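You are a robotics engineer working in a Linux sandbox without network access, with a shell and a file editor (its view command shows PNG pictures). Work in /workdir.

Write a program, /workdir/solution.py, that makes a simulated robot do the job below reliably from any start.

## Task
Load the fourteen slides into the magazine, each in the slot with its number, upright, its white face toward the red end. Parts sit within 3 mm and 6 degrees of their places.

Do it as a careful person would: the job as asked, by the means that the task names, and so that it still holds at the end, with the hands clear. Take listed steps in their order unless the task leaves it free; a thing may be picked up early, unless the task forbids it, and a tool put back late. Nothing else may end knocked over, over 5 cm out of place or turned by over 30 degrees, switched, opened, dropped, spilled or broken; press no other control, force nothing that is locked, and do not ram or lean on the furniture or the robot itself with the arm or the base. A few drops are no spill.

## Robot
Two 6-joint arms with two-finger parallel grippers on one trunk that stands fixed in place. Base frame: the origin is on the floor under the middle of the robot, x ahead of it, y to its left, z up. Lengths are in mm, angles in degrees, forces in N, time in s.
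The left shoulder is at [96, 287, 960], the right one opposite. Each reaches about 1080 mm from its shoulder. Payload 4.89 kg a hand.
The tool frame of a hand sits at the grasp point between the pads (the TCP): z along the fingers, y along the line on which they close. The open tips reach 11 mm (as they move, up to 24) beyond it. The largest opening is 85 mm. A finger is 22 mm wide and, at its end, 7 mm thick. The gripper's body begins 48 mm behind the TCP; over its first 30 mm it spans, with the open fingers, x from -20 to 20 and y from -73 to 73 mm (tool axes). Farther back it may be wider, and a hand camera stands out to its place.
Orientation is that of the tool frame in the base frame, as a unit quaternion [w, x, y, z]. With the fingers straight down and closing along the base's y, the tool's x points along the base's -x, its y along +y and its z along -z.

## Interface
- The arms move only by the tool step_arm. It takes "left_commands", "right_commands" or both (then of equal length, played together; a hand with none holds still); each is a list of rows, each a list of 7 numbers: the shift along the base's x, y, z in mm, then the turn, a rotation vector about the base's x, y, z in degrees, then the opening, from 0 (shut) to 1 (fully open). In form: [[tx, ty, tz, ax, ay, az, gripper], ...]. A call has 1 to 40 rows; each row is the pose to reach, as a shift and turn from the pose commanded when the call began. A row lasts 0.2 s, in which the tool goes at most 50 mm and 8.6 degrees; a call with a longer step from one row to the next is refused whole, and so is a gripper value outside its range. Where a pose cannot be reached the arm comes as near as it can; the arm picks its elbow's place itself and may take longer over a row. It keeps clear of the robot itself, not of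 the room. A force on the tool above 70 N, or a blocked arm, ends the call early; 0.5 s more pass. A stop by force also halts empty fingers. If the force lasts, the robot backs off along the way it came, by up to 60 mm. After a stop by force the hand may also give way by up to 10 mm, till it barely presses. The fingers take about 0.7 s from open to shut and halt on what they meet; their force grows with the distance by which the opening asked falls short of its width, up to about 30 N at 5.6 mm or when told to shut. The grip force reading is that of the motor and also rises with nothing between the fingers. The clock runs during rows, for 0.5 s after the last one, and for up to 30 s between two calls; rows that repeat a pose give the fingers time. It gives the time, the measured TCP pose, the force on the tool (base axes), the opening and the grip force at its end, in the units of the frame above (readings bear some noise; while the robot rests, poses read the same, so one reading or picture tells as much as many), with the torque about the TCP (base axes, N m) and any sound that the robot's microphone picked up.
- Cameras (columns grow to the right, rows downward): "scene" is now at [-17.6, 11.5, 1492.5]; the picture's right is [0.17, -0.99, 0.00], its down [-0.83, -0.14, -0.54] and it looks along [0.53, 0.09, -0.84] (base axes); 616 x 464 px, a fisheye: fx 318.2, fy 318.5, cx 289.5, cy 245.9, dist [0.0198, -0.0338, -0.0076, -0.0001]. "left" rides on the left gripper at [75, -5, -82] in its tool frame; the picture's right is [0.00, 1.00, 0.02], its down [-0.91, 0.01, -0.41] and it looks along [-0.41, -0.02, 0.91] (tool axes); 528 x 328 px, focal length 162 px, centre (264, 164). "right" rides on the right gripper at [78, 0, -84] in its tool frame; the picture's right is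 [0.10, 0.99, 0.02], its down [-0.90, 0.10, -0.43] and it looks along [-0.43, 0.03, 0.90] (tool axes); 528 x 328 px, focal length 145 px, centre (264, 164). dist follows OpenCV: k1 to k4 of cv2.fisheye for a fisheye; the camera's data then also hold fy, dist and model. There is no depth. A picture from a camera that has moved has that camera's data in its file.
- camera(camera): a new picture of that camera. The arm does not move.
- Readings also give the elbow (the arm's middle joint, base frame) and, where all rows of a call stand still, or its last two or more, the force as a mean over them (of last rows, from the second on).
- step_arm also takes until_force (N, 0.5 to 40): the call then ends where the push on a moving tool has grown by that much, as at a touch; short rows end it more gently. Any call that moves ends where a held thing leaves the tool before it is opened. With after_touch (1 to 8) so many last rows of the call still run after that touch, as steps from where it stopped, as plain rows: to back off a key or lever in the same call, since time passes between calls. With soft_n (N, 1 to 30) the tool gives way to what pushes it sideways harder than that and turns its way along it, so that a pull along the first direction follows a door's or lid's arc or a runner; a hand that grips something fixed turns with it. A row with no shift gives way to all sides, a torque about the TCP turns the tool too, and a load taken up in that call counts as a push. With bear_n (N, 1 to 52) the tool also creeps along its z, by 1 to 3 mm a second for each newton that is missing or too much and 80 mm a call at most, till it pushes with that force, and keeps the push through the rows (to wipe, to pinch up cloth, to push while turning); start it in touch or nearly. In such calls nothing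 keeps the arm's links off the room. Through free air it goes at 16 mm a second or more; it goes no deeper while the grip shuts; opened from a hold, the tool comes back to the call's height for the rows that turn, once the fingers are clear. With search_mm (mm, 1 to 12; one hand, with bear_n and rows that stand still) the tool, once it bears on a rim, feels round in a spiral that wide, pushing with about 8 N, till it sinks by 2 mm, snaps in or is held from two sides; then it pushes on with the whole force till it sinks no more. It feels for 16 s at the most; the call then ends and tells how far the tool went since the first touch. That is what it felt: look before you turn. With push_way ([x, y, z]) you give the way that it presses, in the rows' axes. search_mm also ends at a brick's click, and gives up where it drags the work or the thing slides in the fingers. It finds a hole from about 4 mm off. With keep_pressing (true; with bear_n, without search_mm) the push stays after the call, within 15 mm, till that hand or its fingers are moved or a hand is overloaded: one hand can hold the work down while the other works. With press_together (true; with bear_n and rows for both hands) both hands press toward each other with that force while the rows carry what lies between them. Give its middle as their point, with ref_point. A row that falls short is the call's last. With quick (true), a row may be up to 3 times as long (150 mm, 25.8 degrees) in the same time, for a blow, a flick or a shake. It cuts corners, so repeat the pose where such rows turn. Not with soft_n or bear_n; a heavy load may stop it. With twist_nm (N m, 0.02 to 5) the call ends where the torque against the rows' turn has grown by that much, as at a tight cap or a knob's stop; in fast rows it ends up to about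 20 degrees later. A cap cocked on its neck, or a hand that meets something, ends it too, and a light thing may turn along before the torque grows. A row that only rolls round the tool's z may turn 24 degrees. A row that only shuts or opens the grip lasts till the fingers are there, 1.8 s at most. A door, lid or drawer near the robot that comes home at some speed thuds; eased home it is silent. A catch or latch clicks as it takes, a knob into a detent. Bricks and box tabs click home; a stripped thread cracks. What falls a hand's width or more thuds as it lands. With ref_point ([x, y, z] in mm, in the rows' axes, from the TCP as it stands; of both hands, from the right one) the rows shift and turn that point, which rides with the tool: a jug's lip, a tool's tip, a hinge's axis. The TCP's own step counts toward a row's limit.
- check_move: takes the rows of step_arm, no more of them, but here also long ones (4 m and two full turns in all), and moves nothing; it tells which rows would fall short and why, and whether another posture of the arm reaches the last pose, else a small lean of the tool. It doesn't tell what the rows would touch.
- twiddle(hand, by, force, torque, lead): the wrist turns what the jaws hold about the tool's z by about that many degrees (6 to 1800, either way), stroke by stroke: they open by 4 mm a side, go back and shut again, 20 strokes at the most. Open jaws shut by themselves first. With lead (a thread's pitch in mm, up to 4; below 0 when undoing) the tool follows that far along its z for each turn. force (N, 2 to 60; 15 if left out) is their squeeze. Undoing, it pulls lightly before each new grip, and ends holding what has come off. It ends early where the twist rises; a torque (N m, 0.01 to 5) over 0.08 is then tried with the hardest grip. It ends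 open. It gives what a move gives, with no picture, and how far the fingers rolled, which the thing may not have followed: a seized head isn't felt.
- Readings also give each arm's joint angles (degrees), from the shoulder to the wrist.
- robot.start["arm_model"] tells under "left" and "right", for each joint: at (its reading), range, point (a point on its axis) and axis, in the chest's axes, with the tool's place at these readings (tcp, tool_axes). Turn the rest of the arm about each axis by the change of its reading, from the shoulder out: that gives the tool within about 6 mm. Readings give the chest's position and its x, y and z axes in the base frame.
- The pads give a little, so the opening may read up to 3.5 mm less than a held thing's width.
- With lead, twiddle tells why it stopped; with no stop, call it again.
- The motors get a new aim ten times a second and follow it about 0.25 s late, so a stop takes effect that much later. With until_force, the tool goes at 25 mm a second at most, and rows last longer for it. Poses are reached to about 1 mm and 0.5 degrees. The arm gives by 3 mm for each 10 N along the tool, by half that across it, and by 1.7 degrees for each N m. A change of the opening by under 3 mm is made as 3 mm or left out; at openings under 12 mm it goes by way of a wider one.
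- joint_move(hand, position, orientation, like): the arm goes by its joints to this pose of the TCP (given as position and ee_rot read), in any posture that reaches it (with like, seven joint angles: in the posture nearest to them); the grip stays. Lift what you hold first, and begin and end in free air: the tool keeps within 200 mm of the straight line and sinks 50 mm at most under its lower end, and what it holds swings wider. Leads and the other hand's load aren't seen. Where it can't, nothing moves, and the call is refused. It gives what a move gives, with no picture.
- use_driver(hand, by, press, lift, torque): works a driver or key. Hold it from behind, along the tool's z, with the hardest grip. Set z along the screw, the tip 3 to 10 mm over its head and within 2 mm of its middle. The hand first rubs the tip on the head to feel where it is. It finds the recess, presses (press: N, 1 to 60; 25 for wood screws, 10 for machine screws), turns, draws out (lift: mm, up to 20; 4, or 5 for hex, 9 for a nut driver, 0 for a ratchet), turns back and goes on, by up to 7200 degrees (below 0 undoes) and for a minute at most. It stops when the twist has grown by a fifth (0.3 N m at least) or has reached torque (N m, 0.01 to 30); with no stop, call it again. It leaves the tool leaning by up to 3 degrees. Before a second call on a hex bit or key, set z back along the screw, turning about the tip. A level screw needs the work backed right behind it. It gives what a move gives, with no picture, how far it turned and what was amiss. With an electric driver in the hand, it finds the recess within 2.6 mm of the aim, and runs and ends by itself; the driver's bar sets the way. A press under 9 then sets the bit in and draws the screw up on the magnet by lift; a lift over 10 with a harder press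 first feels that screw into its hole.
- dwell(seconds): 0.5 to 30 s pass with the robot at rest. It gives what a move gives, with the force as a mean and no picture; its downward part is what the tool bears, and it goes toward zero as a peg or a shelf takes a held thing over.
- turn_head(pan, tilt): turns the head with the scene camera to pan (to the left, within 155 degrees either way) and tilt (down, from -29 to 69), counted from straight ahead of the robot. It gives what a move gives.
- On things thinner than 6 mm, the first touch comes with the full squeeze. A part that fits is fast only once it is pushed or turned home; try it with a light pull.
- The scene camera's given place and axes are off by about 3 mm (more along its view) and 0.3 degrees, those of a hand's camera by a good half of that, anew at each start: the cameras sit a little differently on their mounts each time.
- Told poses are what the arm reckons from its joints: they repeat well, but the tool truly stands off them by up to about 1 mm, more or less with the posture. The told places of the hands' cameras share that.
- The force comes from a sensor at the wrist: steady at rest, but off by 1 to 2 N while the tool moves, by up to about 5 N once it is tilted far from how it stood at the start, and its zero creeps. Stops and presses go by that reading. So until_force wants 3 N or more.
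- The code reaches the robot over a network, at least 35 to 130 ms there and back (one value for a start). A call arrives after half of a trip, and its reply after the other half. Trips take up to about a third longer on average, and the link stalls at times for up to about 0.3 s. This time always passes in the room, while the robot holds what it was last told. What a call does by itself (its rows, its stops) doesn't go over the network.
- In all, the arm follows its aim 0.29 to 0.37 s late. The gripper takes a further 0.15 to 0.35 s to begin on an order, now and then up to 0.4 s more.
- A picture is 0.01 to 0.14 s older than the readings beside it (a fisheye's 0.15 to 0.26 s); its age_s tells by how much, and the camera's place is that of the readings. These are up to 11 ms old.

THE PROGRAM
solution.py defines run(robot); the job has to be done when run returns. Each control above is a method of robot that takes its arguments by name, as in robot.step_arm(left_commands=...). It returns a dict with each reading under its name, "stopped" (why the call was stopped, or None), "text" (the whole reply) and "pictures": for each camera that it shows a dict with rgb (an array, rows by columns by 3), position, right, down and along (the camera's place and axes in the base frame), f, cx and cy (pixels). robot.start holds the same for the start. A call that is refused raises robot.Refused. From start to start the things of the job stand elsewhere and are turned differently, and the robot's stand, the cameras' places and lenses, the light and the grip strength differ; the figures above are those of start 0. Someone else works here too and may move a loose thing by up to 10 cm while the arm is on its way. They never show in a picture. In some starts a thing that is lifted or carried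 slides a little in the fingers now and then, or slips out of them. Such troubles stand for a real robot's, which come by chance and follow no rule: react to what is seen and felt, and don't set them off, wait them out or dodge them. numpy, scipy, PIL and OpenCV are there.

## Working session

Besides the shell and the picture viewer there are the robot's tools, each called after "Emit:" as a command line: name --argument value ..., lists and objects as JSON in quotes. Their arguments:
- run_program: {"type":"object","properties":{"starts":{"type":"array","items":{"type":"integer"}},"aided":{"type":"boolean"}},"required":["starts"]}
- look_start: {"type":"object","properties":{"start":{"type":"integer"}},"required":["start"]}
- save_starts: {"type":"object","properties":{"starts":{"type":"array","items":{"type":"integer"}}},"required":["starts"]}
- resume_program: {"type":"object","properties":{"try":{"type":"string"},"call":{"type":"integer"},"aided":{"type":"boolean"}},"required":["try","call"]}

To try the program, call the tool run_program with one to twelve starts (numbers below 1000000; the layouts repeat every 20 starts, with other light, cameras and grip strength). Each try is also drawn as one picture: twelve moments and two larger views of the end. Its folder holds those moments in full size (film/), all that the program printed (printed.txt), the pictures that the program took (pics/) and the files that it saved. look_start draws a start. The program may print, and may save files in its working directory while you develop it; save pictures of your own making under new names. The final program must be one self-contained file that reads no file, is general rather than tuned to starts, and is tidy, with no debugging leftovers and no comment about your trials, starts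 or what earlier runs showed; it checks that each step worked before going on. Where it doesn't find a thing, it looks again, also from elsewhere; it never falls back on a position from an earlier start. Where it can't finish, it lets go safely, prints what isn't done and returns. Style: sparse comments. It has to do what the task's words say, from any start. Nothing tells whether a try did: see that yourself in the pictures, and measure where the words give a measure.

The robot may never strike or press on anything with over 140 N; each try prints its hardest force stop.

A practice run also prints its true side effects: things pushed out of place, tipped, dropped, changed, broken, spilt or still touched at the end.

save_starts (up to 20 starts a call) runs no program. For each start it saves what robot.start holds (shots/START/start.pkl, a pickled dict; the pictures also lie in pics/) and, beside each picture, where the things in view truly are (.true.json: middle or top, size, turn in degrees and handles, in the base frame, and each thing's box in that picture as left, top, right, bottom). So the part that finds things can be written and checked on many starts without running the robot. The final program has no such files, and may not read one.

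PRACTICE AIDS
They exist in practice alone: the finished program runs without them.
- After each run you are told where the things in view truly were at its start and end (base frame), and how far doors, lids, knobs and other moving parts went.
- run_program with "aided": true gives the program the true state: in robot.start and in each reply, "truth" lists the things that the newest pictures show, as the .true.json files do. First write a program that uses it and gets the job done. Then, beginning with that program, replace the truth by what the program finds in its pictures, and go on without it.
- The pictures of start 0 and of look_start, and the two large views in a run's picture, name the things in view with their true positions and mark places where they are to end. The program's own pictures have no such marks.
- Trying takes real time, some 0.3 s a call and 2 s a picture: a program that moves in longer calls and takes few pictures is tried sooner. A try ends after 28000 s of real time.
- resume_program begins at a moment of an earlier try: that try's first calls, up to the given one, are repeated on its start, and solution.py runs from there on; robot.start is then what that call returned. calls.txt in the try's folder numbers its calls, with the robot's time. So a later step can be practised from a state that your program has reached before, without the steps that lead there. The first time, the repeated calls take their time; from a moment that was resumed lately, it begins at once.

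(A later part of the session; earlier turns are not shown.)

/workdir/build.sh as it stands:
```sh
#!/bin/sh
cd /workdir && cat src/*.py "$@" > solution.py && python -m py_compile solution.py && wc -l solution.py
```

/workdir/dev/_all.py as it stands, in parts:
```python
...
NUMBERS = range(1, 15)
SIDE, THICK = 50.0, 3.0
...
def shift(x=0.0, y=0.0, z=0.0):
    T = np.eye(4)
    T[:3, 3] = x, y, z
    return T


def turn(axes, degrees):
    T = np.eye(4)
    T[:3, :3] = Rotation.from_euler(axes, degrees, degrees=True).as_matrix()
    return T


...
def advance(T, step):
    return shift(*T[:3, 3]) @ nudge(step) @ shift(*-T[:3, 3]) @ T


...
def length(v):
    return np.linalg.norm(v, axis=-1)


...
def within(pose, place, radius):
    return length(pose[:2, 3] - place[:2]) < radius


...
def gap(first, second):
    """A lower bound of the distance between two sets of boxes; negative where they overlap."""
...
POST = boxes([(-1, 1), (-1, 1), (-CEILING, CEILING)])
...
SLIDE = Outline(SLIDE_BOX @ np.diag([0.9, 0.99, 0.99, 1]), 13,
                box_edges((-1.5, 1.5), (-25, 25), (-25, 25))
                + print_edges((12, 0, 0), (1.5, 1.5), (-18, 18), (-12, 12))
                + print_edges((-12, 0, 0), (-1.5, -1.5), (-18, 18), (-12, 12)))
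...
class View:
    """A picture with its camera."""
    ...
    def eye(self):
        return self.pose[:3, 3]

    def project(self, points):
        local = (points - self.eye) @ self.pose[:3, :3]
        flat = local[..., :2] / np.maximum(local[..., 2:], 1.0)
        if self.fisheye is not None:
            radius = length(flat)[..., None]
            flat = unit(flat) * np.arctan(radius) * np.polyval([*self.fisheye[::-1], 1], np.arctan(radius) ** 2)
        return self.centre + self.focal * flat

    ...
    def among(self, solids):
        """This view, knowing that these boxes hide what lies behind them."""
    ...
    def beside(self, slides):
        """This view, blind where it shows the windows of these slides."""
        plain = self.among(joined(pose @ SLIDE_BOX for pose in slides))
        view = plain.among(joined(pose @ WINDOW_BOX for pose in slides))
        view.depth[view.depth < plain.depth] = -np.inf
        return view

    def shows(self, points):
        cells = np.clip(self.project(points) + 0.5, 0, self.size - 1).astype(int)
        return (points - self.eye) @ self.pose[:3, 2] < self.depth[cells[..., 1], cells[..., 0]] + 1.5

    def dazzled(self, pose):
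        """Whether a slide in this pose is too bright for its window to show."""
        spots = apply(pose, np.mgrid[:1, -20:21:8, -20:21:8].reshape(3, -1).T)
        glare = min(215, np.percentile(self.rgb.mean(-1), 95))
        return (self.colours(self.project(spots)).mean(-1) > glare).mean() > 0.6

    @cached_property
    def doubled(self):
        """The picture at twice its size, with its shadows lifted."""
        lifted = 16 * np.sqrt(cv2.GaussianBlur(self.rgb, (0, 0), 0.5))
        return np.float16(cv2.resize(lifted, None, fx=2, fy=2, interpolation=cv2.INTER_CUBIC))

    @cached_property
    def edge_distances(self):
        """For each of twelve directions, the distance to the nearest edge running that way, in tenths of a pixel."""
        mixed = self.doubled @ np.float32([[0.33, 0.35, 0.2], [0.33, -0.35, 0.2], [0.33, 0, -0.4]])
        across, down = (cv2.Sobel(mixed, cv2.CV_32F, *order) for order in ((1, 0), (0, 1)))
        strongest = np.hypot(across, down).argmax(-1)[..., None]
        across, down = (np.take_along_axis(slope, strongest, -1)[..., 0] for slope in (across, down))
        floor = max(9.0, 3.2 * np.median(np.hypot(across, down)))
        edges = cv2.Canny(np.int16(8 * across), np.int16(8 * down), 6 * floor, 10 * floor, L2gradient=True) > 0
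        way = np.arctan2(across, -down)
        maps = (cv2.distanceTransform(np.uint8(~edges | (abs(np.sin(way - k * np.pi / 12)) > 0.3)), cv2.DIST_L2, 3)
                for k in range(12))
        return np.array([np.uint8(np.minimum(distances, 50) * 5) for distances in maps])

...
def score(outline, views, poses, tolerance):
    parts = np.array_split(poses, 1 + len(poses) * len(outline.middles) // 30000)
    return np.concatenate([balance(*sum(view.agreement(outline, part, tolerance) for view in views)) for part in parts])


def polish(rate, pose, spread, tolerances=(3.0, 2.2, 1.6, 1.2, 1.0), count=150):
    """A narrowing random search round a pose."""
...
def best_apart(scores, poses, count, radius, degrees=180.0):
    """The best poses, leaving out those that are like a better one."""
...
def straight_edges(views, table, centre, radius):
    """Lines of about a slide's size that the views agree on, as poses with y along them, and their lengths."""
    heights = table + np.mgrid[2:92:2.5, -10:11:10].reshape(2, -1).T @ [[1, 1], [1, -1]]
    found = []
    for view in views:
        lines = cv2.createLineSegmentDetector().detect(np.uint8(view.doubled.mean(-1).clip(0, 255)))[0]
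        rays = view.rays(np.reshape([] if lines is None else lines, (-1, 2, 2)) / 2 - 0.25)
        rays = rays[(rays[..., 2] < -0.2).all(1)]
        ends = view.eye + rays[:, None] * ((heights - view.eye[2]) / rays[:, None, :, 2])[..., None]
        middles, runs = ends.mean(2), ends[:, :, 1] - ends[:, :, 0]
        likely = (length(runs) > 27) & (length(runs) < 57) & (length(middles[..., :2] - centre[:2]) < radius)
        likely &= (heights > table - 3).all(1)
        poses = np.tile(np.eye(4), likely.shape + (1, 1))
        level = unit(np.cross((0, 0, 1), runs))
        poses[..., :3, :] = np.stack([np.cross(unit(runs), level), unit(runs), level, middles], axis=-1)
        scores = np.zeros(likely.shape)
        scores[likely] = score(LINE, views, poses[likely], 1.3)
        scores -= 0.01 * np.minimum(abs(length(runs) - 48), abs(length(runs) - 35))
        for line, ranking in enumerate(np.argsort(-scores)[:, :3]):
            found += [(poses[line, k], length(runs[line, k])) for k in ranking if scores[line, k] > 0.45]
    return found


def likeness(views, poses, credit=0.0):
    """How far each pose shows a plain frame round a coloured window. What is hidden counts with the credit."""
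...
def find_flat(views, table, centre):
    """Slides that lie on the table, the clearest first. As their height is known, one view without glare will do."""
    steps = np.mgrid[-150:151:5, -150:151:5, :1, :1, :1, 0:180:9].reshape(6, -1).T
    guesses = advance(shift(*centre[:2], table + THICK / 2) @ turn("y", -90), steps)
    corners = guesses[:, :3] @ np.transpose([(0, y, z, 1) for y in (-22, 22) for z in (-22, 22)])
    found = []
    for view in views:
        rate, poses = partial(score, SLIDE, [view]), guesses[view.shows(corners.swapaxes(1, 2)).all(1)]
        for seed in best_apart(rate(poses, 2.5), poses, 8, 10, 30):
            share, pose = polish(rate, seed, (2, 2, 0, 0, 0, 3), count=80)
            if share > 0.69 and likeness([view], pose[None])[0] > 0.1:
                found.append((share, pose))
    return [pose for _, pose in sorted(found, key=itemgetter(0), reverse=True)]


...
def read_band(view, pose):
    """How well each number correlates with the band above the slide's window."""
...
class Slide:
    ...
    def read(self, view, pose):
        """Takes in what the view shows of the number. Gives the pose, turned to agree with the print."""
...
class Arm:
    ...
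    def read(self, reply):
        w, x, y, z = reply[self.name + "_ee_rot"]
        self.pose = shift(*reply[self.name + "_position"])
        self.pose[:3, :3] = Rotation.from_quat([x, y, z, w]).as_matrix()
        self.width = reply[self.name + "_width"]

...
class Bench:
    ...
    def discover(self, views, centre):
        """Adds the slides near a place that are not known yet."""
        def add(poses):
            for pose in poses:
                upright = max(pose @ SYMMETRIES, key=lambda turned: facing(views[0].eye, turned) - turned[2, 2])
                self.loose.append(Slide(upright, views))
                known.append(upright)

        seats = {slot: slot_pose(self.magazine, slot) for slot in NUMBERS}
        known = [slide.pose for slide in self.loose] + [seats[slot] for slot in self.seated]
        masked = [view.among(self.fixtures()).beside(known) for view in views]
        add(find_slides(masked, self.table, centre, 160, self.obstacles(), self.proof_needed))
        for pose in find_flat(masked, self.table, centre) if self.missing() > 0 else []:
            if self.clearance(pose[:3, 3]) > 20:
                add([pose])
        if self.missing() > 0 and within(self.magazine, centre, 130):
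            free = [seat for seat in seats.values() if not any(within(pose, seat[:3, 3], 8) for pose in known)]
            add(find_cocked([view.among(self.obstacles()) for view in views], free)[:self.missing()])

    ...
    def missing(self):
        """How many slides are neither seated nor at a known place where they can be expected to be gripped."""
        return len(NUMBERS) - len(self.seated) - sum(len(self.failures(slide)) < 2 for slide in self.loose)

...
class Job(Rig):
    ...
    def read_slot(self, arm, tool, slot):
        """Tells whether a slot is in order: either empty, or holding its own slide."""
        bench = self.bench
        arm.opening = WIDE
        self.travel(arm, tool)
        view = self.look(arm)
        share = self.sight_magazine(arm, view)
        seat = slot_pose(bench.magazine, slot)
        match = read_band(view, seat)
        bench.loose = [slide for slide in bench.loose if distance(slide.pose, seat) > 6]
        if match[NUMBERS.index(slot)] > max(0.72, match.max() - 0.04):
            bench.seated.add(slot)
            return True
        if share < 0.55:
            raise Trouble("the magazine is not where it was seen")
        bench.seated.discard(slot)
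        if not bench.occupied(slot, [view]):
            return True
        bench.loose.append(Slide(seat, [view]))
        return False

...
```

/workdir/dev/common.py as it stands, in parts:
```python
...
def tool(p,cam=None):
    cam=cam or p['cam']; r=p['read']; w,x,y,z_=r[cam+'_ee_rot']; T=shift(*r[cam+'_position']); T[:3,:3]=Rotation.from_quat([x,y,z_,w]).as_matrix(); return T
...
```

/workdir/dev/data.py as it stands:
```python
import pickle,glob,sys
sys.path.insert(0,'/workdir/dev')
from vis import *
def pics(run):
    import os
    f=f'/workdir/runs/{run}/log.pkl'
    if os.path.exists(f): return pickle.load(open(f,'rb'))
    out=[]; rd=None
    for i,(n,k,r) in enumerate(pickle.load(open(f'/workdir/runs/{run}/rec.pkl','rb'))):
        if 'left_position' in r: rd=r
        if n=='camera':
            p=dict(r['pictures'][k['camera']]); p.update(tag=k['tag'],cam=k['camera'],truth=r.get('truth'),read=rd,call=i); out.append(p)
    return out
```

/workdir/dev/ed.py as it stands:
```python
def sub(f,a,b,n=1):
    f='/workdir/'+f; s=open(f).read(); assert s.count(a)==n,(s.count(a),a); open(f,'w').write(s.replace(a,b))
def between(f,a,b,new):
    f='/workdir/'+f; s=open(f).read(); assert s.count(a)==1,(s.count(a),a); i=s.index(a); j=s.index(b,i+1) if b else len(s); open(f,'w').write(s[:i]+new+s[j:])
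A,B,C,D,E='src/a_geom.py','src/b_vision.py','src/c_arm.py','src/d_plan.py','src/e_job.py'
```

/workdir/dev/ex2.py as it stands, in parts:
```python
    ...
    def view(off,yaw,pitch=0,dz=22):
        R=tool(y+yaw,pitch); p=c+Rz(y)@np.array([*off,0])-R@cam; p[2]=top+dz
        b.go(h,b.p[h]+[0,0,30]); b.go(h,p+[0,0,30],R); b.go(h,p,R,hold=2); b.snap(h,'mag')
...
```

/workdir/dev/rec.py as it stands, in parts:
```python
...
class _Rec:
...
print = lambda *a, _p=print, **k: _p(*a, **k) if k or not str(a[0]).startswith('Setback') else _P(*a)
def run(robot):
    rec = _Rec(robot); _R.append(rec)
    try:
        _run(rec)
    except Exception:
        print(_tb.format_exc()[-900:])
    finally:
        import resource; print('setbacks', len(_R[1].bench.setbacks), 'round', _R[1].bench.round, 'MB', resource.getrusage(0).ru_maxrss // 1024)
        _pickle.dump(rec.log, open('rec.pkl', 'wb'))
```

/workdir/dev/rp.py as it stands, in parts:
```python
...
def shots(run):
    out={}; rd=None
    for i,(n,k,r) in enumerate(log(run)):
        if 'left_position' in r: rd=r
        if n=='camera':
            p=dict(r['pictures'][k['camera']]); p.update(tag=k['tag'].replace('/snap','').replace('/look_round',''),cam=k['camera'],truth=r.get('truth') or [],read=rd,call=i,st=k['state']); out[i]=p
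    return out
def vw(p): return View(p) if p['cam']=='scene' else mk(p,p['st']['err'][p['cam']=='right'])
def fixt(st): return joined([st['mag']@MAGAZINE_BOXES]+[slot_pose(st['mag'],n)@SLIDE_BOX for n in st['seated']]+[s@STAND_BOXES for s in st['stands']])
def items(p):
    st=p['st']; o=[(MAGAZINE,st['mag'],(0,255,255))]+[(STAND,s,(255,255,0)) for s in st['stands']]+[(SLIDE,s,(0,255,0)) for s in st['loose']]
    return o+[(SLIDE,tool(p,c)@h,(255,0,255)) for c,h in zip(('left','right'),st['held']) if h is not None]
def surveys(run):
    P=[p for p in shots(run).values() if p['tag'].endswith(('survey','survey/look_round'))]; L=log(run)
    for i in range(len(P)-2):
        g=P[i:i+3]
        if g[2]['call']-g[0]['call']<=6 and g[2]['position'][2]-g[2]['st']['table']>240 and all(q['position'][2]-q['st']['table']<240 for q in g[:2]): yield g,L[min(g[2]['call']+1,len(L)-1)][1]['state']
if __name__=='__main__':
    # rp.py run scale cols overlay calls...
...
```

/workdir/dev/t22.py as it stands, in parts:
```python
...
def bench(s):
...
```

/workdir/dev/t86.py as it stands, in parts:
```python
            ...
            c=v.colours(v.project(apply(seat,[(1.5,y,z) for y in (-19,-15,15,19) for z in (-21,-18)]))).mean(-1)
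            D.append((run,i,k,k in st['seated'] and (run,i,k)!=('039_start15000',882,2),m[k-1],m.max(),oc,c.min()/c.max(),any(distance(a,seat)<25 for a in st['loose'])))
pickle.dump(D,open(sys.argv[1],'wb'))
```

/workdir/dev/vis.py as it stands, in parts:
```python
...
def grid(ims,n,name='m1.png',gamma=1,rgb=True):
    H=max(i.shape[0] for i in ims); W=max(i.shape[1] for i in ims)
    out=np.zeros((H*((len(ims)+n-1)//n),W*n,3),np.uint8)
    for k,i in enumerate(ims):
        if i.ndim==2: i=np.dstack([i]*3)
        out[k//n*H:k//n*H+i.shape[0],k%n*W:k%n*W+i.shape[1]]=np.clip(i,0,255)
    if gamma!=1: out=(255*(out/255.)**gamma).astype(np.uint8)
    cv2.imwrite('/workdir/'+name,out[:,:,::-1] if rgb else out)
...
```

View /workdir/m1.png

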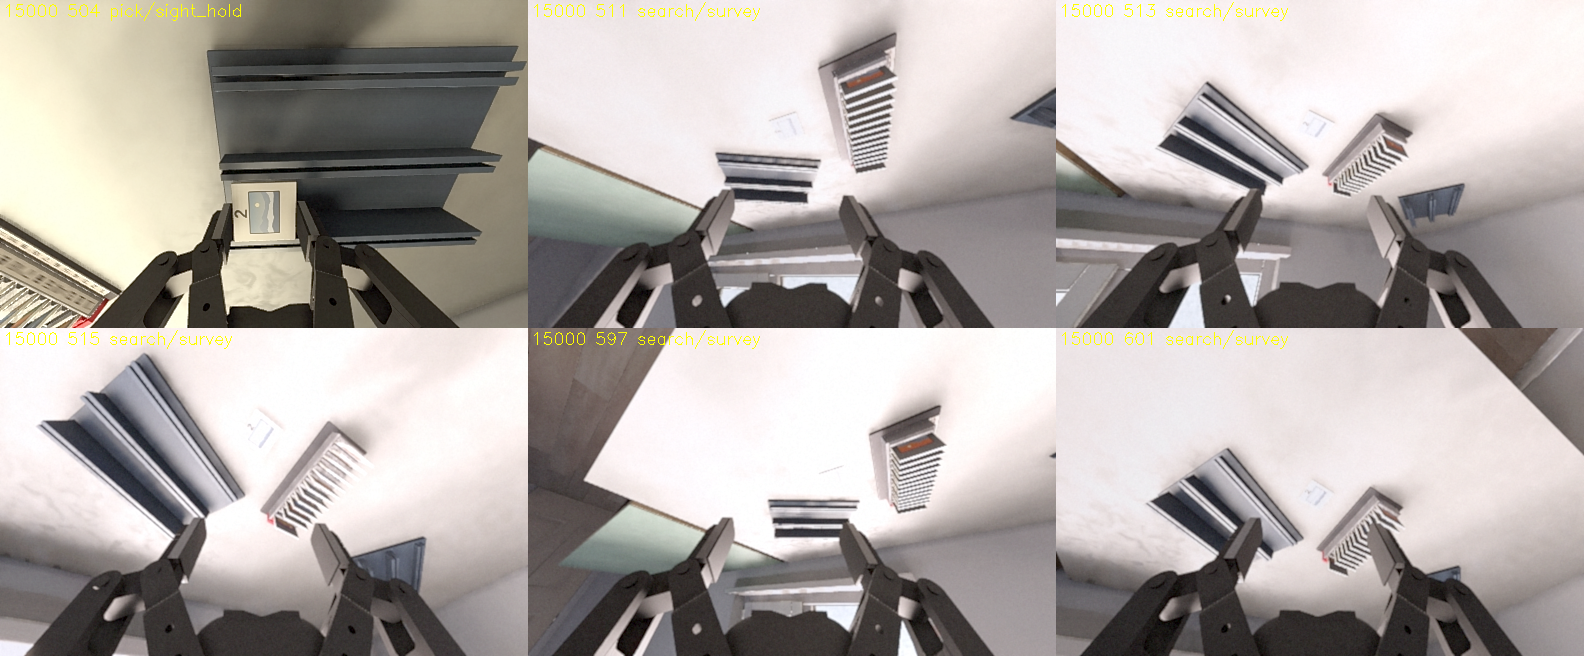

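```bash
cd /workdir/dev && cat common.py | head -60; cat > t84.py <<'E'
from rp import *
run='039_start15000'; S=shots(run); ims=[]
P=[p for i,p in S.items() if i>508 and p['cam']!='scene' and p['tag'].endswith('survey')]
c=np.array([751,-7,S[511]['st']['table']+3])
P=[p for p in P if length(vw(p).eye-c)<340]
print([(p['call'],p['cam']) for p in P])
for p in P[:24]:
    v=vw(p); x,y=v.project(c[None])[0]
    im=cv2.getRectSubPix(p['rgb'],(64,64),(float(x),float(y))).astype(np.float32)
    lo,hi=np.percentile(im[16:48,16:48],[0.5,99.9]); im=np.uint8(((im-lo)/(hi-lo+1e-6)).clip(0,1)*255)
    im=cv2.resize(im,None,fx=3,fy=3,interpolation=cv2.INTER_CUBIC); cv2.putText(im,'%d %s %d-%d'%(p['call'],p['cam'][0],lo,hi),(3,14),0,.45,(255,0,0),1); ims.append(im)
grid(ims,8,gamma=1)
E
python t84.py
```

```text
import sys,time,os
sys.path.insert(0,'/workdir/dev')
from data import *
exec(compile(''.join(open(f).read() for f in sorted(glob.glob('/workdir/src/*.py'))),'/workdir/dev/_all.py','exec'))
open('/workdir/dev/_all.py','w').write(''.join(open(f).read() for f in sorted(glob.glob('/workdir/src/*.py'))))
np.set_printoptions(suppress=True,precision=2,linewidth=170)
def tool(p,cam=None):
    cam=cam or p['cam']; r=p['read']; w,x,y,z_=r[cam+'_ee_rot']; T=shift(*r[cam+'_position']); T[:3,:3]=Rotation.from_quat([x,y,z_,w]).as_matrix(); return T
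def mk(p,e=np.eye(4)):
    return View(p,e).among(tool(p)@finger_boxes(p['read'][p['cam']+'_width']))
def tmag(L):
    m=[t for p in L for t in p['truth'] if t['name']=='slide magazine'][0]; return shift(*m['centre'][:2],m['foot_top_z'][0])@turn('z',m['yaw'])
def tstands(L):
    o=[]
    for p in L:
        for t in p['truth']:
            if t['name']=='sorting stand' and all(length(q[:2,3]-t['centre'][:2])>100 for q in o): o.append(shift(*t['centre'][:2],t['foot_top_z'][0])@turn('z',t['yaw']+90))
    return o
def draw(v,items,k=2,im=None):
    if im is None: im=cv2.resize(v.rgb,None,fx=k,fy=k,interpolation=cv2.INTER_CUBIC).clip(0,255).astype(np.uint8)
    for o,T,c in items:
        m=apply(T,o.middles); h=o.halves@T[:3,:3].T*.5
        tw=apply(inv(T),v.eye)-o.middles
        ok=((o.faces@tw[...,None])[...,0].max(1)>0)&(first_hit(v.eye,m-v.eye,T@o.solids)>1)&v.shows(m)
        for a,b in zip(v.project(m-h)[ok],v.project(m+h)[ok]): cv2.line(im,tuple((((a+.5)*k-.5)*16).astype(int)),tuple((((b+.5)*k-.5)*16).astype(int)),c,1,cv2.LINE_AA,4)
    return im
RUNS=[f'006_start{s}' for s in (1,4,5,6,7,9)]+[f'007_start{s}' for s in (21,22,24,27)]+[f'009_start{s}' for s in (25,26,29,41,44)]
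CAL=pickle.load(open('/workdir/dev/cal.pkl','rb')) if os.path.exists('/workdir/dev/cal.pkl') else {}
[(511, 'right'), (513, 'right'), (515, 'right'), (541, 'right'), (543, 'right'), (545, 'right'), (583, 'right'), (585, 'right'), (587, 'right'), (597, 'right'), (601, 'right'), (605, 'right'), (607, 'right'), (610, 'left'), (612, 'left'), (614, 'left'), (620, 'right'), (626, 'right'), (628, 'right'), (630, 'right'), (706, 'right'), (708, 'right'), (710, 'right'), (739, 'right'), (741, 'right'), (743, 'right'), (752, 'left'), (754, 'left'), (756, 'left'), (770, 'right'), (772, 'right'), (774, 'right'), (776, 'right'), (778, 'right'), (787, 'left'), (789, 'left'), (800, 'right'), (814, 'right'), (840, 'right'), (842, 'right'), (844, 'right')]
```

View /workdir/m1.png

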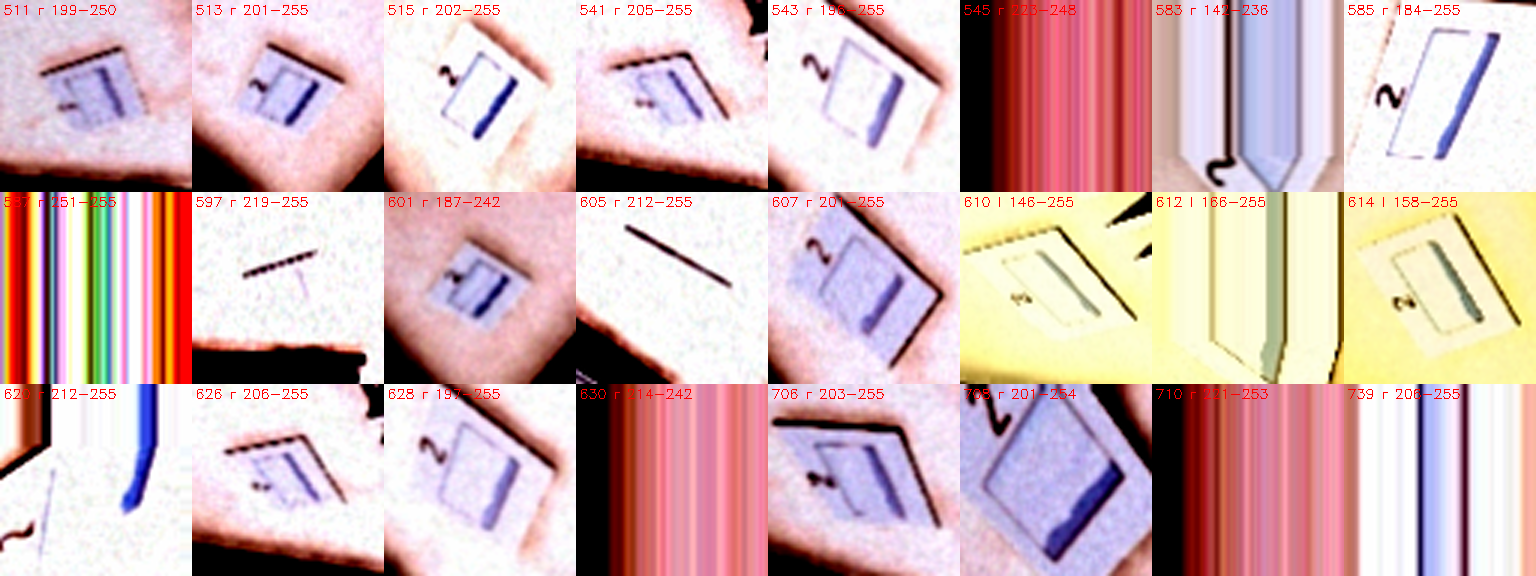

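```bash
cd /workdir/dev && cat > t85.py <<'E'
from rp import *
def dim(v,k):
    v=copy(v); v.rgb=255*(v.rgb/255)**k
    for n in ('doubled','edge_distances'): vars(v).pop(n,None)
    return v
def cands(view,table,centre):
    steps=np.mgrid[-150:151:5,-150:151:5,:1,:1,:1,0:180:9].reshape(6,-1).T
    poses=advance(shift(*centre[:2],table+THICK/2)@turn('y',-90),steps)
    corners=poses[:,:3]@np.transpose([(0,y,z,1) for y in (-22,22) for z in (-22,22)])
    poses=poses[view.shows(corners.swapaxes(1,2)).all(1)]
    if not len(poses): return []
    rate=partial(score,SLIDE,[view]); o=[]
    for seed in best_apart(rate(poses,2.5),poses,8,10,30):
        s,p=polish(rate,seed,(2,2,0,0,0,3),count=80)
        m=np.max([read_band(view,p@turn('x',a)) for a in (0,180)],0); o.append((s,m.max(),m.argmax()+1,likeness([view],p[None])[0],p))
    return sorted(o,key=lambda r:-r[0])
def centre(g):
    a,b=[vw(p).eye[:2] for p in g[:2]]; d=[-tool(p)[:2,0] for p in g[:2]]; return np.r_[a+np.linalg.solve(np.transpose([d[0],-d[1]]),b-a)[0]*d[0],0]
if __name__=='__main__':
  run=sys.argv[1]; tgt=np.array(sys.argv[2:4],float); lo,hi=map(int,sys.argv[4:6])
  for g,st in surveys(run):
    c=centre(g)
    if not lo<g[0]['call']<hi or length(c[:2]-tgt)>150: continue
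    for k in (1,2.5,4,6):
        V=[dim(vw(p),k).among(fixt(st)) for p in g]; s=''
        for v in V:
            o=cands(v,st['table'],c); t=[r for r in o if within(r[4],tgt,6)][:1]; f=[r for r in o if not within(r[4],tgt,6)][:1]
            s+=' | '+(' T%.2f r%.2f#%d L%.2f'%t[0][:4] if t else ' T-')+(' F%.2f L%.2f'%(f[0][0],f[0][3]) if f else '')
        print(g[0]['call'],g[0]['cam'][0],k,s,flush=True)
E
timeout 550 python t85.py 039_start15000 751 -7 508 900
```

```text
511 r 1  |  T0.42 r0.94#7 L0.01 F0.37 L0.00 |  T0.39 r0.97#2 L0.01 F0.38 L0.00 |  T0.38 r0.48#11 L0.02 F0.34 L0.00
511 r 2.5  |  T0.59 r0.64#6 L0.08 F0.41 L0.12 |  T0.57 r0.97#2 L0.09 F0.39 L0.15 |  T0.57 r0.47#11 L0.08 F0.44 L0.01
511 r 4  |  T0.68 r0.71#6 L0.11 F0.44 L0.15 |  T0.65 r0.88#2 L0.15 F0.51 L0.26 |  T0.58 r0.49#11 L0.10 F0.47 L0.12
511 r 6  |  T0.73 r0.93#7 L0.24 F0.56 L0.28 |  T0.76 r0.90#2 L0.23 F0.55 L0.22 |  T0.63 r0.48#11 L0.23 F0.49 L0.05
541 r 1  |  T0.50 r0.47#11 L0.01 F0.40 L0.03 |  T0.32 r0.97#2 L0.03 F0.25 L0.01 |  T- F0.20 L0.00
541 r 2.5  |  T0.61 r0.81#6 L0.11 F0.32 L0.04 |  T0.58 r0.60#7 L0.06 F0.41 L0.01 |  T- F0.26 L0.00
541 r 4  |  T0.62 r0.63#6 L0.10 F0.32 L0.01 |  T- F0.62 L0.02 |  T- F0.35 L0.14
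541 r 6  |  T0.66 r0.56#6 L0.22 F0.53 L0.05 |  T- F0.64 L0.02 |  T- F0.66 L0.17
597 r 1  |  T0.24 r0.56#11 L0.00 F0.18 L0.00 |  T0.44 r0.87#6 L0.00 F0.41 L0.01 |  T0.52 r0.80#6 L0.04 F0.36 L0.02
597 r 2.5  |  T0.24 r0.56#11 L0.00 F0.20 L0.08 |  T0.60 r0.92#6 L0.01 F0.46 L0.09 |  T0.65 r0.87#6 L0.11 F0.41 L0.04
597 r 4  |  T0.39 r0.60#5 L0.00 F0.30 L0.00 |  T0.65 r0.80#11 L0.21 |  T0.73 r0.81#6 L0.14 F0.47 L0.20
597 r 6  |  T- F0.61 L0.06 |  T0.70 r0.82#10 L0.33 F0.54 L0.08 |  T0.78 r0.96#2 L0.53 F0.47 L0.61
626 r 1  |  T0.51 r0.53#6 L0.01 F0.39 L0.03 |  T0.42 r0.42#11 L0.00 F0.27 L0.00 |  T- F0.19 L0.00
626 r 2.5  |  T0.60 r0.93#2 L0.13 |  T0.62 r0.42#11 L0.05 F0.46 L0.00 |  T- F0.20 L0.04
626 r 4  |  T0.61 r0.91#2 L0.18 F0.38 L0.03 |  T0.67 r0.45#5 L0.09 F0.46 L0.02 |  T- F0.42 L0.16
626 r 6  |  T0.69 r0.49#11 L0.13 F0.49 L0.05 |  T- F0.62 L0.04 |  T- F0.73 L0.15
706 r 1  |  T0.60 r0.96#2 L0.00 F0.39 L0.01 |  T- F0.27 L0.00 |  T- F0.22 L0.00
706 r 2.5  |  T0.65 r0.96#2 L0.06 F0.41 L0.12 |  T- F0.28 L0.46 |  T- F0.27 L0.00
706 r 4  |  T0.73 r0.96#2 L0.18 F0.44 L0.36 |  T- F0.38 L0.01 |  T- F0.45 L0.01
706 r 6  |  T0.77 r0.96#2 L0.29 F0.59 L0.17 |  T- F0.52 L0.08 |  T- F0.65 L0.04
739 r 1  |  T- F0.18 L0.01 |  T0.60 r0.97#2 L0.01 F0.36 L0.00 |  T- F0.22 L0.00
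739 r 2.5  |  T- F0.31 L0.03 |  T0.68 r0.97#2 L0.06 F0.28 L0.08 |  T- F0.25 L0.02
739 r 4  |  T- F0.40 L0.34 |  T0.67 r0.97#2 L0.26 F0.38 L0.27 |  T- F0.33 L0.00
739 r 6  |  T- F0.52 L0.30 |  T- F0.54 L0.09 |  T- F0.61 L0.05
774 r 1  |  T0.33 r0.52#12 L0.00 F0.26 L0.00 |  T0.64 r0.78#6 L0.00 F0.52 L0.01 |  T0.38 r0.61#4 L0.01 F0.30 L0.01
774 r 2.5  |  T0.37 r0.66#11 L0.00 F0.34 L0.00 |  T0.69 r0.93#2 L0.12 F0.55 L0.10 |  T0.38 r0.61#4 L0.08 F0.30 L0.03
774 r 4  |  T0.37 r0.65#11 L0.00 F0.34 L0.01 |  T0.80 r0.95#4 L0.28 F0.56 L0.38 |  T0.39 r0.59#2 L0.07 F0.31 L0.00
774 r 6  |  T0.39 r0.64#11 L0.14 F0.30 L0.02 |  T0.78 r0.96#8 L0.53 |  T0.42 r0.59#2 L0.13 F0.34 L0.34
840 r 1  |  T0.51 r0.96#2 L0.00 F0.37 L0.01 |  T- F0.32 L0.00 |  T- F0.17 L0.00
840 r 2.5  |  T0.59 r0.42#11 L0.05 F0.49 L0.07 |  T- F0.29 L0.02 |  T- F0.24 L0.01
840 r 4  |  T0.70 r0.40#11 L0.06 F0.42 L0.28 |  T- F0.35 L0.05 |  T- F0.40 L0.07
840 r 6  |  T0.75 r0.97#2 L0.26 F0.61 L0.19 |  T- F0.44 L0.02 |  T- F0.73 L0.02
```

```bash
cd /workdir/dev && cat > t86.py <<'E'
from t85 import *
TG={'039_start15000':((751,-7),508)}
for run in sys.argv[1:]:
    n=0
    for g,st in surveys(run):
        c=centre(g); n+=1
        if n>32: break
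        O=[vw(p).among(fixt(st)).beside(st['loose']) for p in g]; V=[dim(v,6) for v in O]
        for k,(o,v) in enumerate(zip(O,V)):
            for r in cands(v,st['table'],c)[:2]:
                if r[0]>.66 and r[3]>.08:
                    p=r[4]; print(run[4:],g[k]['call'],p[:2,3].round(),'s%.2f L%.2f r%.2f#%d'%(r[0],r[3],r[1],r[2]),'multi %.2f'%score(SLIDE,V,p[None],1.)[0],'plain %.2f'%score(SLIDE,[o],p[None],1.)[0],'dz',int(o.dazzled(p)),'d%.0f'%length(v.eye-p[:3,3]),'cl%.0f'%gap(shift(*p[:3,3])@POST,fixt(st)),flush=True)
    print(run,n)
E
(timeout 560 python t86.py 039_start15000 039_start57 > /tmp/a.txt &  timeout 560 python t86.py 038_start15000 039_start7777 039_start91206 039_start33108 > /tmp/b.txt; wait); cat /tmp/a.txt /tmp/b.txt
```

```text
start15000 120 [1010.  282.] s0.69 L0.10 r0.74#11 multi 0.57 plain 0.47 dz 0 d420 cl148
start15000 120 [1020.  283.] s0.68 L0.09 r0.87#14 multi 0.52 plain 0.50 dz 0 d424 cl157
start15000 511 [753.  -5.] s0.73 L0.24 r0.93#7 multi 0.62 plain 0.34 dz 1 d271 cl72
start15000 511 [750.  -7.] s0.72 L0.16 r0.62#5 multi 0.63 plain 0.42 dz 1 d270 cl73
start15000 513 [750.  -6.] s0.76 L0.23 r0.90#2 multi 0.65 plain 0.39 dz 1 d270 cl73
start15000 513 [750.  -6.] s0.76 L0.22 r0.89#2 multi 0.64 plain 0.39 dz 1 d270 cl73
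start15000 541 [748.  -7.] s0.66 L0.22 r0.56#6 multi 0.51 plain 0.47 dz 1 d303 cl74
start15000 545 [917.  74.] s0.66 L0.17 r0.71#5 multi 0.41 plain 0.01 dz 1 d307 cl46
start15000 545 [904.  76.] s0.66 L0.28 r0.43#10 multi 0.44 plain 0.06 dz 1 d299 cl33
start15000 599 [749. -10.] s0.70 L0.33 r0.82#10 multi 0.49 plain 0.41 dz 1 d344 cl77
start15000 599 [749. -10.] s0.69 L0.26 r0.82#11 multi 0.49 plain 0.41 dz 1 d344 cl77
start15000 601 [752.  -6.] s0.78 L0.53 r0.96#2 multi 0.63 plain 0.45 dz 1 d283 cl73
start15000 601 [749.  -5.] s0.75 L0.26 r0.90#6 multi 0.60 plain 0.51 dz 1 d282 cl72
start15000 614 [992. 117.] s0.66 L0.11 r0.83#12 multi 0.50 plain 0.01 dz 1 d313 cl122
start15000 626 [746.  -6.] s0.69 L0.13 r0.49#11 multi 0.61 plain 0.36 dz 1 d301 cl72
start15000 630 [891.  55.] s0.73 L0.15 r0.76#10 multi 0.47 plain 0.04 dz 1 d293 cl21
start15000 630 [921.  55.] s0.68 L0.18 r0.82#10 multi 0.39 plain 0.01 dz 1 d310 cl49
start15000 706 [752.  -7.] s0.77 L0.29 r0.96#2 multi 0.72 plain 0.58 dz 1 d243 cl54
start15000 706 [753.  -7.] s0.75 L0.27 r0.96#2 multi 0.73 plain 0.50 dz 1 d244 cl53
start15000 768 [752.  -5.] s0.68 L0.14 r0.81#10 multi 0.44 plain 0.37 dz 1 d345 cl72
start15000 776 [754.  -7.] s0.78 L0.53 r0.96#8 multi 0.49 plain 0.59 dz 1 d307 cl74
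start15000 776 [752.  -9.] s0.77 L0.49 r0.87#6 multi 0.50 plain 0.61 dz 1 d305 cl75
start15000 783 [850. 275.] s0.72 L0.12 r0.85#10 multi 0.57 plain 0.53 dz 0 d267 cl67
start15000 785 [858. 277.] s0.69 L0.08 r0.78#6 multi 0.47 plain 0.01 dz 0 d284 cl65
start15000 789 [1096.   55.] s0.67 L0.09 r0.82#5 multi 0.56 plain 0.13 dz 0 d260 cl126
start15000 840 [752.  -8.] s0.75 L0.26 r0.97#2 multi 0.65 plain 0.52 dz 1 d243 cl75
039_start15000 28
start57 406 [885. 388.] s0.67 L0.08 r0.47#7 multi 0.37 plain 0.01 dz 0 d328 cl106
start57 414 [807. 512.] s0.71 L0.09 r0.89#4 multi 0.51 plain 0.08 dz 0 d363 cl45
start57 414 [827. 519.] s0.70 L0.09 r0.68#10 multi 0.45 plain 0.07 dz 0 d377 cl65
039_start57 7
start15000 428 [911.  85.] s0.71 L0.23 r0.57#10 multi 0.55 plain 0.04 dz 1 d293 cl40
start15000 517 [754.  -7.] s0.93 L0.93 r0.98#7 multi 0.66 plain 0.82 dz 1 d248 cl74
start15000 517 [754.  -8.] s0.93 L0.93 r0.98#7 multi 0.67 plain 0.79 dz 1 d248 cl73
start15000 534 [750. -10.] s0.72 L0.71 r0.95#7 multi 0.53 plain 0.51 dz 1 d304 cl76
start15000 574 [989. 350.] s0.68 L0.11 r0.83#10 multi 0.52 plain 0.35 dz 0 d420 cl104
start15000 581 [753.  -8.] s0.70 L0.39 r0.88#2 multi 0.51 plain 0.18 dz 1 d320 cl67
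start15000 591 [751.  -8.] s0.84 L0.62 r0.96#7 multi 0.70 plain 0.43 dz 1 d313 cl68
start15000 591 [751.  -8.] s0.75 L0.63 r0.96#7 multi 0.70 plain 0.38 dz 1 d313 cl68
start15000 664 [750.  -5.] s0.69 L0.34 r0.80#2 multi 0.53 plain 0.53 dz 1 d302 cl71
start15000 666 [752.  -8.] s0.81 L0.61 r0.98#7 multi 0.68 plain 0.41 dz 1 d247 cl67
start15000 666 [752.  -8.] s0.76 L0.61 r0.92#7 multi 0.67 plain 0.43 dz 1 d247 cl67
start15000 790 [754.  -6.] s0.91 L0.74 r0.98#7 multi 0.79 plain 0.65 dz 1 d216 cl73
start15000 790 [754.  -6.] s0.91 L0.74 r0.99#7 multi 0.79 plain 0.64 dz 1 d216 cl73
start15000 795 [985. 343.] s0.67 L0.10 r0.81#2 multi 0.46 plain 0.57 dz 0 d388 cl104
start15000 797 [973. 335.] s0.69 L0.09 r0.74#1 multi 0.52 plain 0.56 dz 0 d352 cl98
start15000 831 [751.  -9.] s0.68 L0.64 r0.95#9 multi 0.52 plain 0.34 dz 1 d304 cl75
start15000 831 [751.  -9.] s0.68 L0.64 r0.95#9 multi 0.53 plain 0.34 dz 1 d305 cl75
start15000 833 [755.  -8.] s0.73 L0.75 r0.98#7 multi 0.57 plain 0.35 dz 1 d284 cl72
start15000 833 [755.  -8.] s0.71 L0.76 r0.98#7 multi 0.57 plain 0.36 dz 1 d284 cl72
start15000 855 [1043. -224.] s0.68 L0.17 r0.84#4 multi 0.55 plain 0.10 dz 1 d326 cl108
start15000 855 [1045. -224.] s0.66 L0.11 r0.25#7 multi 0.51 plain 0.09 dz 1 d328 cl110
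start15000 862 [1067.  271.] s0.68 L0.16 r0.73#9 multi 0.24 plain 0.32 dz 0 d280 cl202
start15000 877 [1065.  -93.] s0.74 L0.09 r0.47#14 multi 0.54 plain 0.01 dz 1 d253 cl70
start15000 895 [753.  -8.] s0.78 L0.70 r0.97#7 multi 0.69 plain 0.56 dz 1 d244 cl74
start15000 895 [753.  -7.] s0.74 L0.57 r0.94#7 multi 0.67 plain 0.46 dz 1 d244 cl74
start15000 973 [750.  -7.] s0.74 L0.61 r0.92#6 multi 0.57 plain 0.57 dz 1 d335 cl53
start15000 973 [750.  -5.] s0.74 L0.43 r0.93#6 multi 0.58 plain 0.65 dz 1 d334 cl54
start15000 975 [753.  -7.] s0.67 L0.52 r0.96#7 multi 0.63 plain 0.45 dz 1 d274 cl50
start15000 1012 [754.  -7.] s0.93 L0.96 r0.99#7 multi 0.85 plain 0.93 dz 1 d229 cl73
start15000 1012 [753.  -7.] s0.93 L0.96 r0.98#7 multi 0.84 plain 0.92 dz 1 d229 cl74
start15000 1014 [754.  -7.] s0.91 L0.62 r0.98#7 multi 0.85 plain 0.63 dz 1 d219 cl73
038_start15000 33
start7777 439 [826. 250.] s0.68 L0.18 r0.96#6 multi 0.37 plain 0.25 dz 0 d390 cl67
039_start7777 3
start91206 55 [597. 246.] s0.76 L0.09 r0.39#7 multi 0.47 plain 0.01 dz 0 d280 cl28
039_start91206 3
start33108 390 [795. -41.] s0.70 L0.09 r0.85#10 multi 0.42 plain 0.04 dz 1 d366 cl36
start33108 390 [771. -61.] s0.67 L0.14 r0.95#2 multi 0.41 plain 0.09 dz 0 d359 cl50
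039_start33108 3
```

```bash
cd /workdir/dev && python - <<'E'
from ed import *
sub(B,'''    @cached_property
    def doubled(self):''','''    def dimmed(self):
        """This view with its highlights spread out."""
        view = copy(self)
        view.rgb = 255 * (self.rgb / 255) ** 6
        for cached in ("doubled", "edge_distances"):
            vars(view).pop(cached, None)
        return view

    @cached_property
    def doubled(self):''')
sub(B,'''    for view in views:
        rate, poses = partial(score, SLIDE, [view]), guesses''','''    for view in [*views, *map(View.dimmed, views)]:
        rate, poses = partial(score, SLIDE, [view]), guesses''')
sub(B,'if share > 0.69 and likeness([view], pose[None])[0] > 0.1:','if share > 0.71 and likeness([view], pose[None])[0] > 0.2:')
sub(B,'As their height is known, one view without glare will do.','As their height is known, any one view will do.')
sub(D,'''        for pose in find_flat(masked, self.table, centre) if self.missing() > 0 else []:
''','''        lost = (self.setbacks or self.round) and self.missing() > 0
        for pose in find_flat(masked, self.table, centre) if lost else []:
''')
sub(E,'''        if match[NUMBERS.index(slot)] > max(0.72, match.max() - 0.04):''','''        if match[NUMBERS.index(slot)] > max(0.78 if slot in bench.seated else 0.86, match.max() - 0.04):''')
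E
cat > t87.py <<'E'
from t85 import *
for run in sys.argv[1:]:
    n=0
    for g,st in surveys(run):
        c=centre(g); n+=1
        if n>32: break
        O=[vw(p).among(fixt(st)).beside(st['loose']) for p in g]; t=time.time()
        r=find_flat(O,st['table'],c)
        if r: print(run[4:],g[0]['call'],[p[:2,3].round() for p in r],'%.1fs'%(time.time()-t),flush=True)
E
(timeout 560 python t87.py 039_start15000 039_start57 > /tmp/a.txt &  timeout 560 python t87.py 038_start15000 039_start7777 039_start91206 039_start33108 > /tmp/b.txt; wait); cat /tmp/a.txt /tmp/b.txt | cut -c1-200; cd ..; ./build.sh dev/rec.py; cat dev/moved.py; cat dev/mkdrop.sh
```

```text
start15000 511 [array([750.,  -6.]), array([750.,  -6.]), array([753.,  -5.])] 2.1s
start15000 597 [array([752.,  -6.]), array([749.,  -5.]), array([752.,  -7.])] 3.6s
start15000 706 [array([752.,  -7.]), array([753.,  -7.])] 1.7s
start15000 774 [array([754.,  -7.]), array([752.,  -9.]), array([753., -10.])] 3.0s
start15000 840 [array([752.,  -8.])] 1.7s
start15000 513 [array([754.,  -7.]), array([754.,  -8.]), array([753.,  -7.]), array([753.,  -7.])] 2.0s
start15000 534 [array([750., -10.])] 2.1s
start15000 587 [array([751.,  -8.]), array([751.,  -8.])] 3.5s
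start15000 664 [array([752.,  -8.]), array([752.,  -8.])] 1.9s
start15000 788 [array([754.,  -6.]), array([754.,  -6.])] 1.1s
start15000 829 [array([755.,  -8.])] 2.9s
start15000 895 [array([753.,  -8.]), array([753.,  -7.])] 1.7s
start15000 973 [array([750.,  -7.]), array([750.,  -5.])] 1.9s
start15000 1012 [array([754.,  -8.]), array([754.,  -7.]), array([753.,  -7.]), array([753.,  -8.]), array([754.,  -7.])] 1.3s
1722 solution.py

# the belief is shifted, as if someone had moved the thing
_travel = Job.travel; _mv = [0]; _mr = []
def _moving(self, arm, *goals):
    if not _mr: _mr.append(np.random.default_rng(int(self.robot.start['pictures']['left']['rgb'].astype(int).sum())))
    return _travel(self, arm, *goals)
def _maybe(self, what, slide):
    rg, b = _mr[0], self.bench
    if _mv[0] >= 4 or rg.random() > .16: return
    _mv[0] += 1; a = rg.uniform(0, 7); d = rg.choice([12, 25, 50, 90]); st = [np.cos(a) * d, np.sin(a) * d, 0, 0, 0, rg.normal() * 8]
    if what == 'mag': b.magazine = advance(b.magazine, st)
    else:
        k = int(np.argmin([distance(s, slide.pose) for s in b.stands])); D = advance(b.stands[k], st) @ inv(b.stands[k])
        for s in b.loose:
            if distance(s.pose, b.stands[k]) < 150: s.pose = D @ s.pose; s.views = [v.relative_to(inv(D)) for v in s.views]
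        b.stands[k] = D @ b.stands[k]
    _P('MOVED', what, np.array(st))
Job.travel = _moving
def _hook(name, what, k):
    f = getattr(Job, name)
    def g(self, *a):
        _maybe(self, what, a[k]); return f(self, *a)
    setattr(Job, name, g)
_hook('examine', 'stand', 0); _hook('insert', 'mag', 1)
#!/bin/sh
# mkdrop.sh count prob magshare seed
echo "DROPS, DROPP, DROPMAG, DROPSEED = $1, $2, $3, $4" > /tmp/dp.py; /workdir/build.sh dev/rec.py /tmp/dp.py dev/drop.py
```

```bash
cd /workdir && sed -n 503,512p runs/039_start15000/calls.txt | cut -c1-160
```

```text
503 961.4 s step_arm
504 961.5 s camera
505 967.2 s step_arm
506 970.6 s step_arm
507 973.3 s step_arm
508 974.9 s step_arm
509 979.4 s step_arm
510 983.6 s step_arm
511 983.7 s camera
512 986.5 s step_arm
```

Emit:
resume_program --try "039_start15000" --call 509

```text
start 15000: the program crashed; ended at 979 s after 0 calls; force stops 0; side effects: none; picture: runs/040_start15000/film.png
truly, at the start (base frame, mm): slide magazine middle [772.0, 113.0, 756.0], turned -178.0 degrees; mounted slide middle [940.0, -138.0, 798.0], turned -117.0 degrees; mounted slide middle [888.0, 553.0, 786.0], turned 59.0 degrees; mounted slide middle [751.0, 453.0, 774.0], turned 59.0 degrees; mounted slide middle [882.0, -109.0, 786.0], turned 63.0 degrees; mounted slide middle [807.0, 419.0, 786.0], turned 59.0 degrees; mounted slide middle [786.0, 538.0, 773.0], turned -115.0 degrees; mounted slide middle [847.0, -179.0, 786.0], turned 63.0 degrees; mounted slide middle [943.0, 519.0, 798.0], turned 59.0 degrees; mounted slide middle [847.0, 486.0, 786.0], turned -121.0 degrees; mounted slide middle [810.0, -75.0, 773.0], turned -114.0 degrees; mounted slide middle [863.0, 386.0, 798.0], turned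 59.0 degrees; mounted slide middle [975.0, -68.0, 798.0], turned -116.0 degrees; mounted slide middle [916.0, -39.0, 786.0], turned -116.0 degrees; mounted slide middle [858.0, -11.0, 774.0], turned 64.0 degrees; sorting stand middle [847.0, 486.0, 761.0], turned -121.0 degrees
truly, at the end (base frame, mm): slide magazine middle [772.0, 113.0, 756.0], turned -178.0 degrees; mounted slide middle [753.0, 112.0, 776.0], turned 92.0 degrees; mounted slide middle [751.0, -7.0, 741.0], turned 180.0 degrees; mounted slide middle [694.0, 110.0, 776.0], turned 92.0 degrees; mounted slide middle [789.0, 113.0, 776.0], turned 92.0 degrees; mounted slide middle [730.0, 111.0, 776.0], turned 92.0 degrees; mounted slide middle [814.0, 114.0, 776.0], turned 92.0 degrees; mounted slide middle [706.0, 110.0, 776.0], turned 93.0 degrees; mounted slide middle [777.0, 113.0, 776.0], turned 93.0 degrees; mounted slide middle [718.0, 110.0, 776.0], turned 92.0 degrees; mounted slide middle [849.0, 115.0, 776.0], turned 92.0 degrees; mounted slide middle [801.0, 114.0, 776.0], turned 92.0 degrees; mounted slide middle [826.0, 115.0, 776.0], turned 93.0 degrees; mounted slide middle [742.0, 111.0, 776.0], turned 92.0 degrees; mounted slide middle [765.0, 112.0, 776.0], turned 92.0 degrees
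Traceback (most recent call last):
  File "solution.py", line 1717, in run
    _run(rec)
    ~~~~^^^^^
  File "solution.py", line 1646, in run
    job = Job(robot)
  File "solution.py", line 1685, in g
    try: r = f(*a, **k)
             ~^^^^^^^^^
  File "solution.py", line 1245, in __init__
    super().__init__(robot)
    ~~~~~~~~~~~~~~~~^^^^^^^
  File "solution.py", line 847, in __init__
    self.arms = [Arm(name, robot.start) for name in ("left", "right")]
                 ~~~^^^^^^^^^^^^^^^^^^^
  File "solution.py", line 773, in __init__
    self.told_mount = inv(self.pose) @ View(start["pictures"][name]).pose
                                            ~~~~~~~~~~~~~~~~~^^^^^^
KeyError: 'left'

Traceback (most recent call last):
  File "solution.py", line 1721, in run
    import resource; print('setbacks', len(_R[1].bench.setbacks), 'round', _R[1].bench.round, 'MB', resource.getrusage(0).ru_maxrss // 1024)
                                           ~~^^^
IndexError: list index out of range
```

```bash
cd /workdir && python - <<'E'
s=open('dev/rec.py').read()
s=s.replace("""    rec = _Rec(robot); _R.append(rec)
""","""    for n in ('left', 'right'):
        if n not in robot.start.setdefault('pictures', {}): robot.start['pictures'][n] = robot.camera(camera=n)['pictures'][n]
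    rec = _Rec(robot); _R.append(rec)
""")
open('dev/rec.py','w').write(s)
E
./build.sh dev/rec.py
```

```text
1724 solution.py
```

Emit:
resume_program --try "039_start15000" --call 509

```text
start 15000: the program ran to its end; ended at 2375 s after 619 calls; force stops 0; side effects: none; picture: runs/041_start15000/film.png
truly, at the start (base frame, mm): slide magazine middle [772.0, 113.0, 756.0], turned -178.0 degrees; mounted slide middle [940.0, -138.0, 798.0], turned -117.0 degrees; mounted slide middle [888.0, 553.0, 786.0], turned 59.0 degrees; mounted slide middle [751.0, 453.0, 774.0], turned 59.0 degrees; mounted slide middle [882.0, -109.0, 786.0], turned 63.0 degrees; mounted slide middle [807.0, 419.0, 786.0], turned 59.0 degrees; mounted slide middle [786.0, 538.0, 773.0], turned -115.0 degrees; mounted slide middle [847.0, -179.0, 786.0], turned 63.0 degrees; mounted slide middle [943.0, 519.0, 798.0], turned 59.0 degrees; mounted slide middle [847.0, 486.0, 786.0], turned -121.0 degrees; mounted slide middle [810.0, -75.0, 773.0], turned -114.0 degrees; mounted slide middle [863.0, 386.0, 798.0], turned 59.0 degrees; mounted slide middle [975.0, -68.0, 798.0], turned -116.0 degrees; mounted slide middle [916.0, -39.0, 786.0], turned -116.0 degrees; mounted slide middle [858.0, -11.0, 774.0], turned 64.0 degrees; sorting stand middle [847.0, 486.0, 761.0], turned -121.0 degrees
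truly, at the end (base frame, mm): slide magazine middle [772.0, 113.0, 756.0], turned -178.0 degrees; mounted slide middle [753.0, 112.0, 776.0], turned 92.0 degrees; mounted slide middle [838.0, 116.0, 776.0], turned 92.0 degrees; mounted slide middle [693.0, 110.0, 776.0], turned 92.0 degrees; mounted slide middle [789.0, 113.0, 776.0], turned 92.0 degrees; mounted slide middle [730.0, 111.0, 776.0], turned 92.0 degrees; mounted slide middle [814.0, 114.0, 776.0], turned 92.0 degrees; mounted slide middle [705.0, 110.0, 775.0], turned 92.0 degrees; mounted slide middle [777.0, 113.0, 776.0], turned 93.0 degrees; mounted slide middle [718.0, 111.0, 776.0], turned 92.0 degrees; mounted slide middle [850.0, 116.0, 776.0], turned 92.0 degrees; mounted slide middle [801.0, 114.0, 776.0], turned 92.0 degrees; mounted slide middle [826.0, 115.0, 775.0], turned 92.0 degrees; mounted slide middle [742.0, 111.0, 776.0], turned 92.0 degrees; mounted slide middle [765.0, 112.0, 776.0], turned 92.0 degrees
All slides are in their slots.
setbacks 2 round 1 MB 457
```

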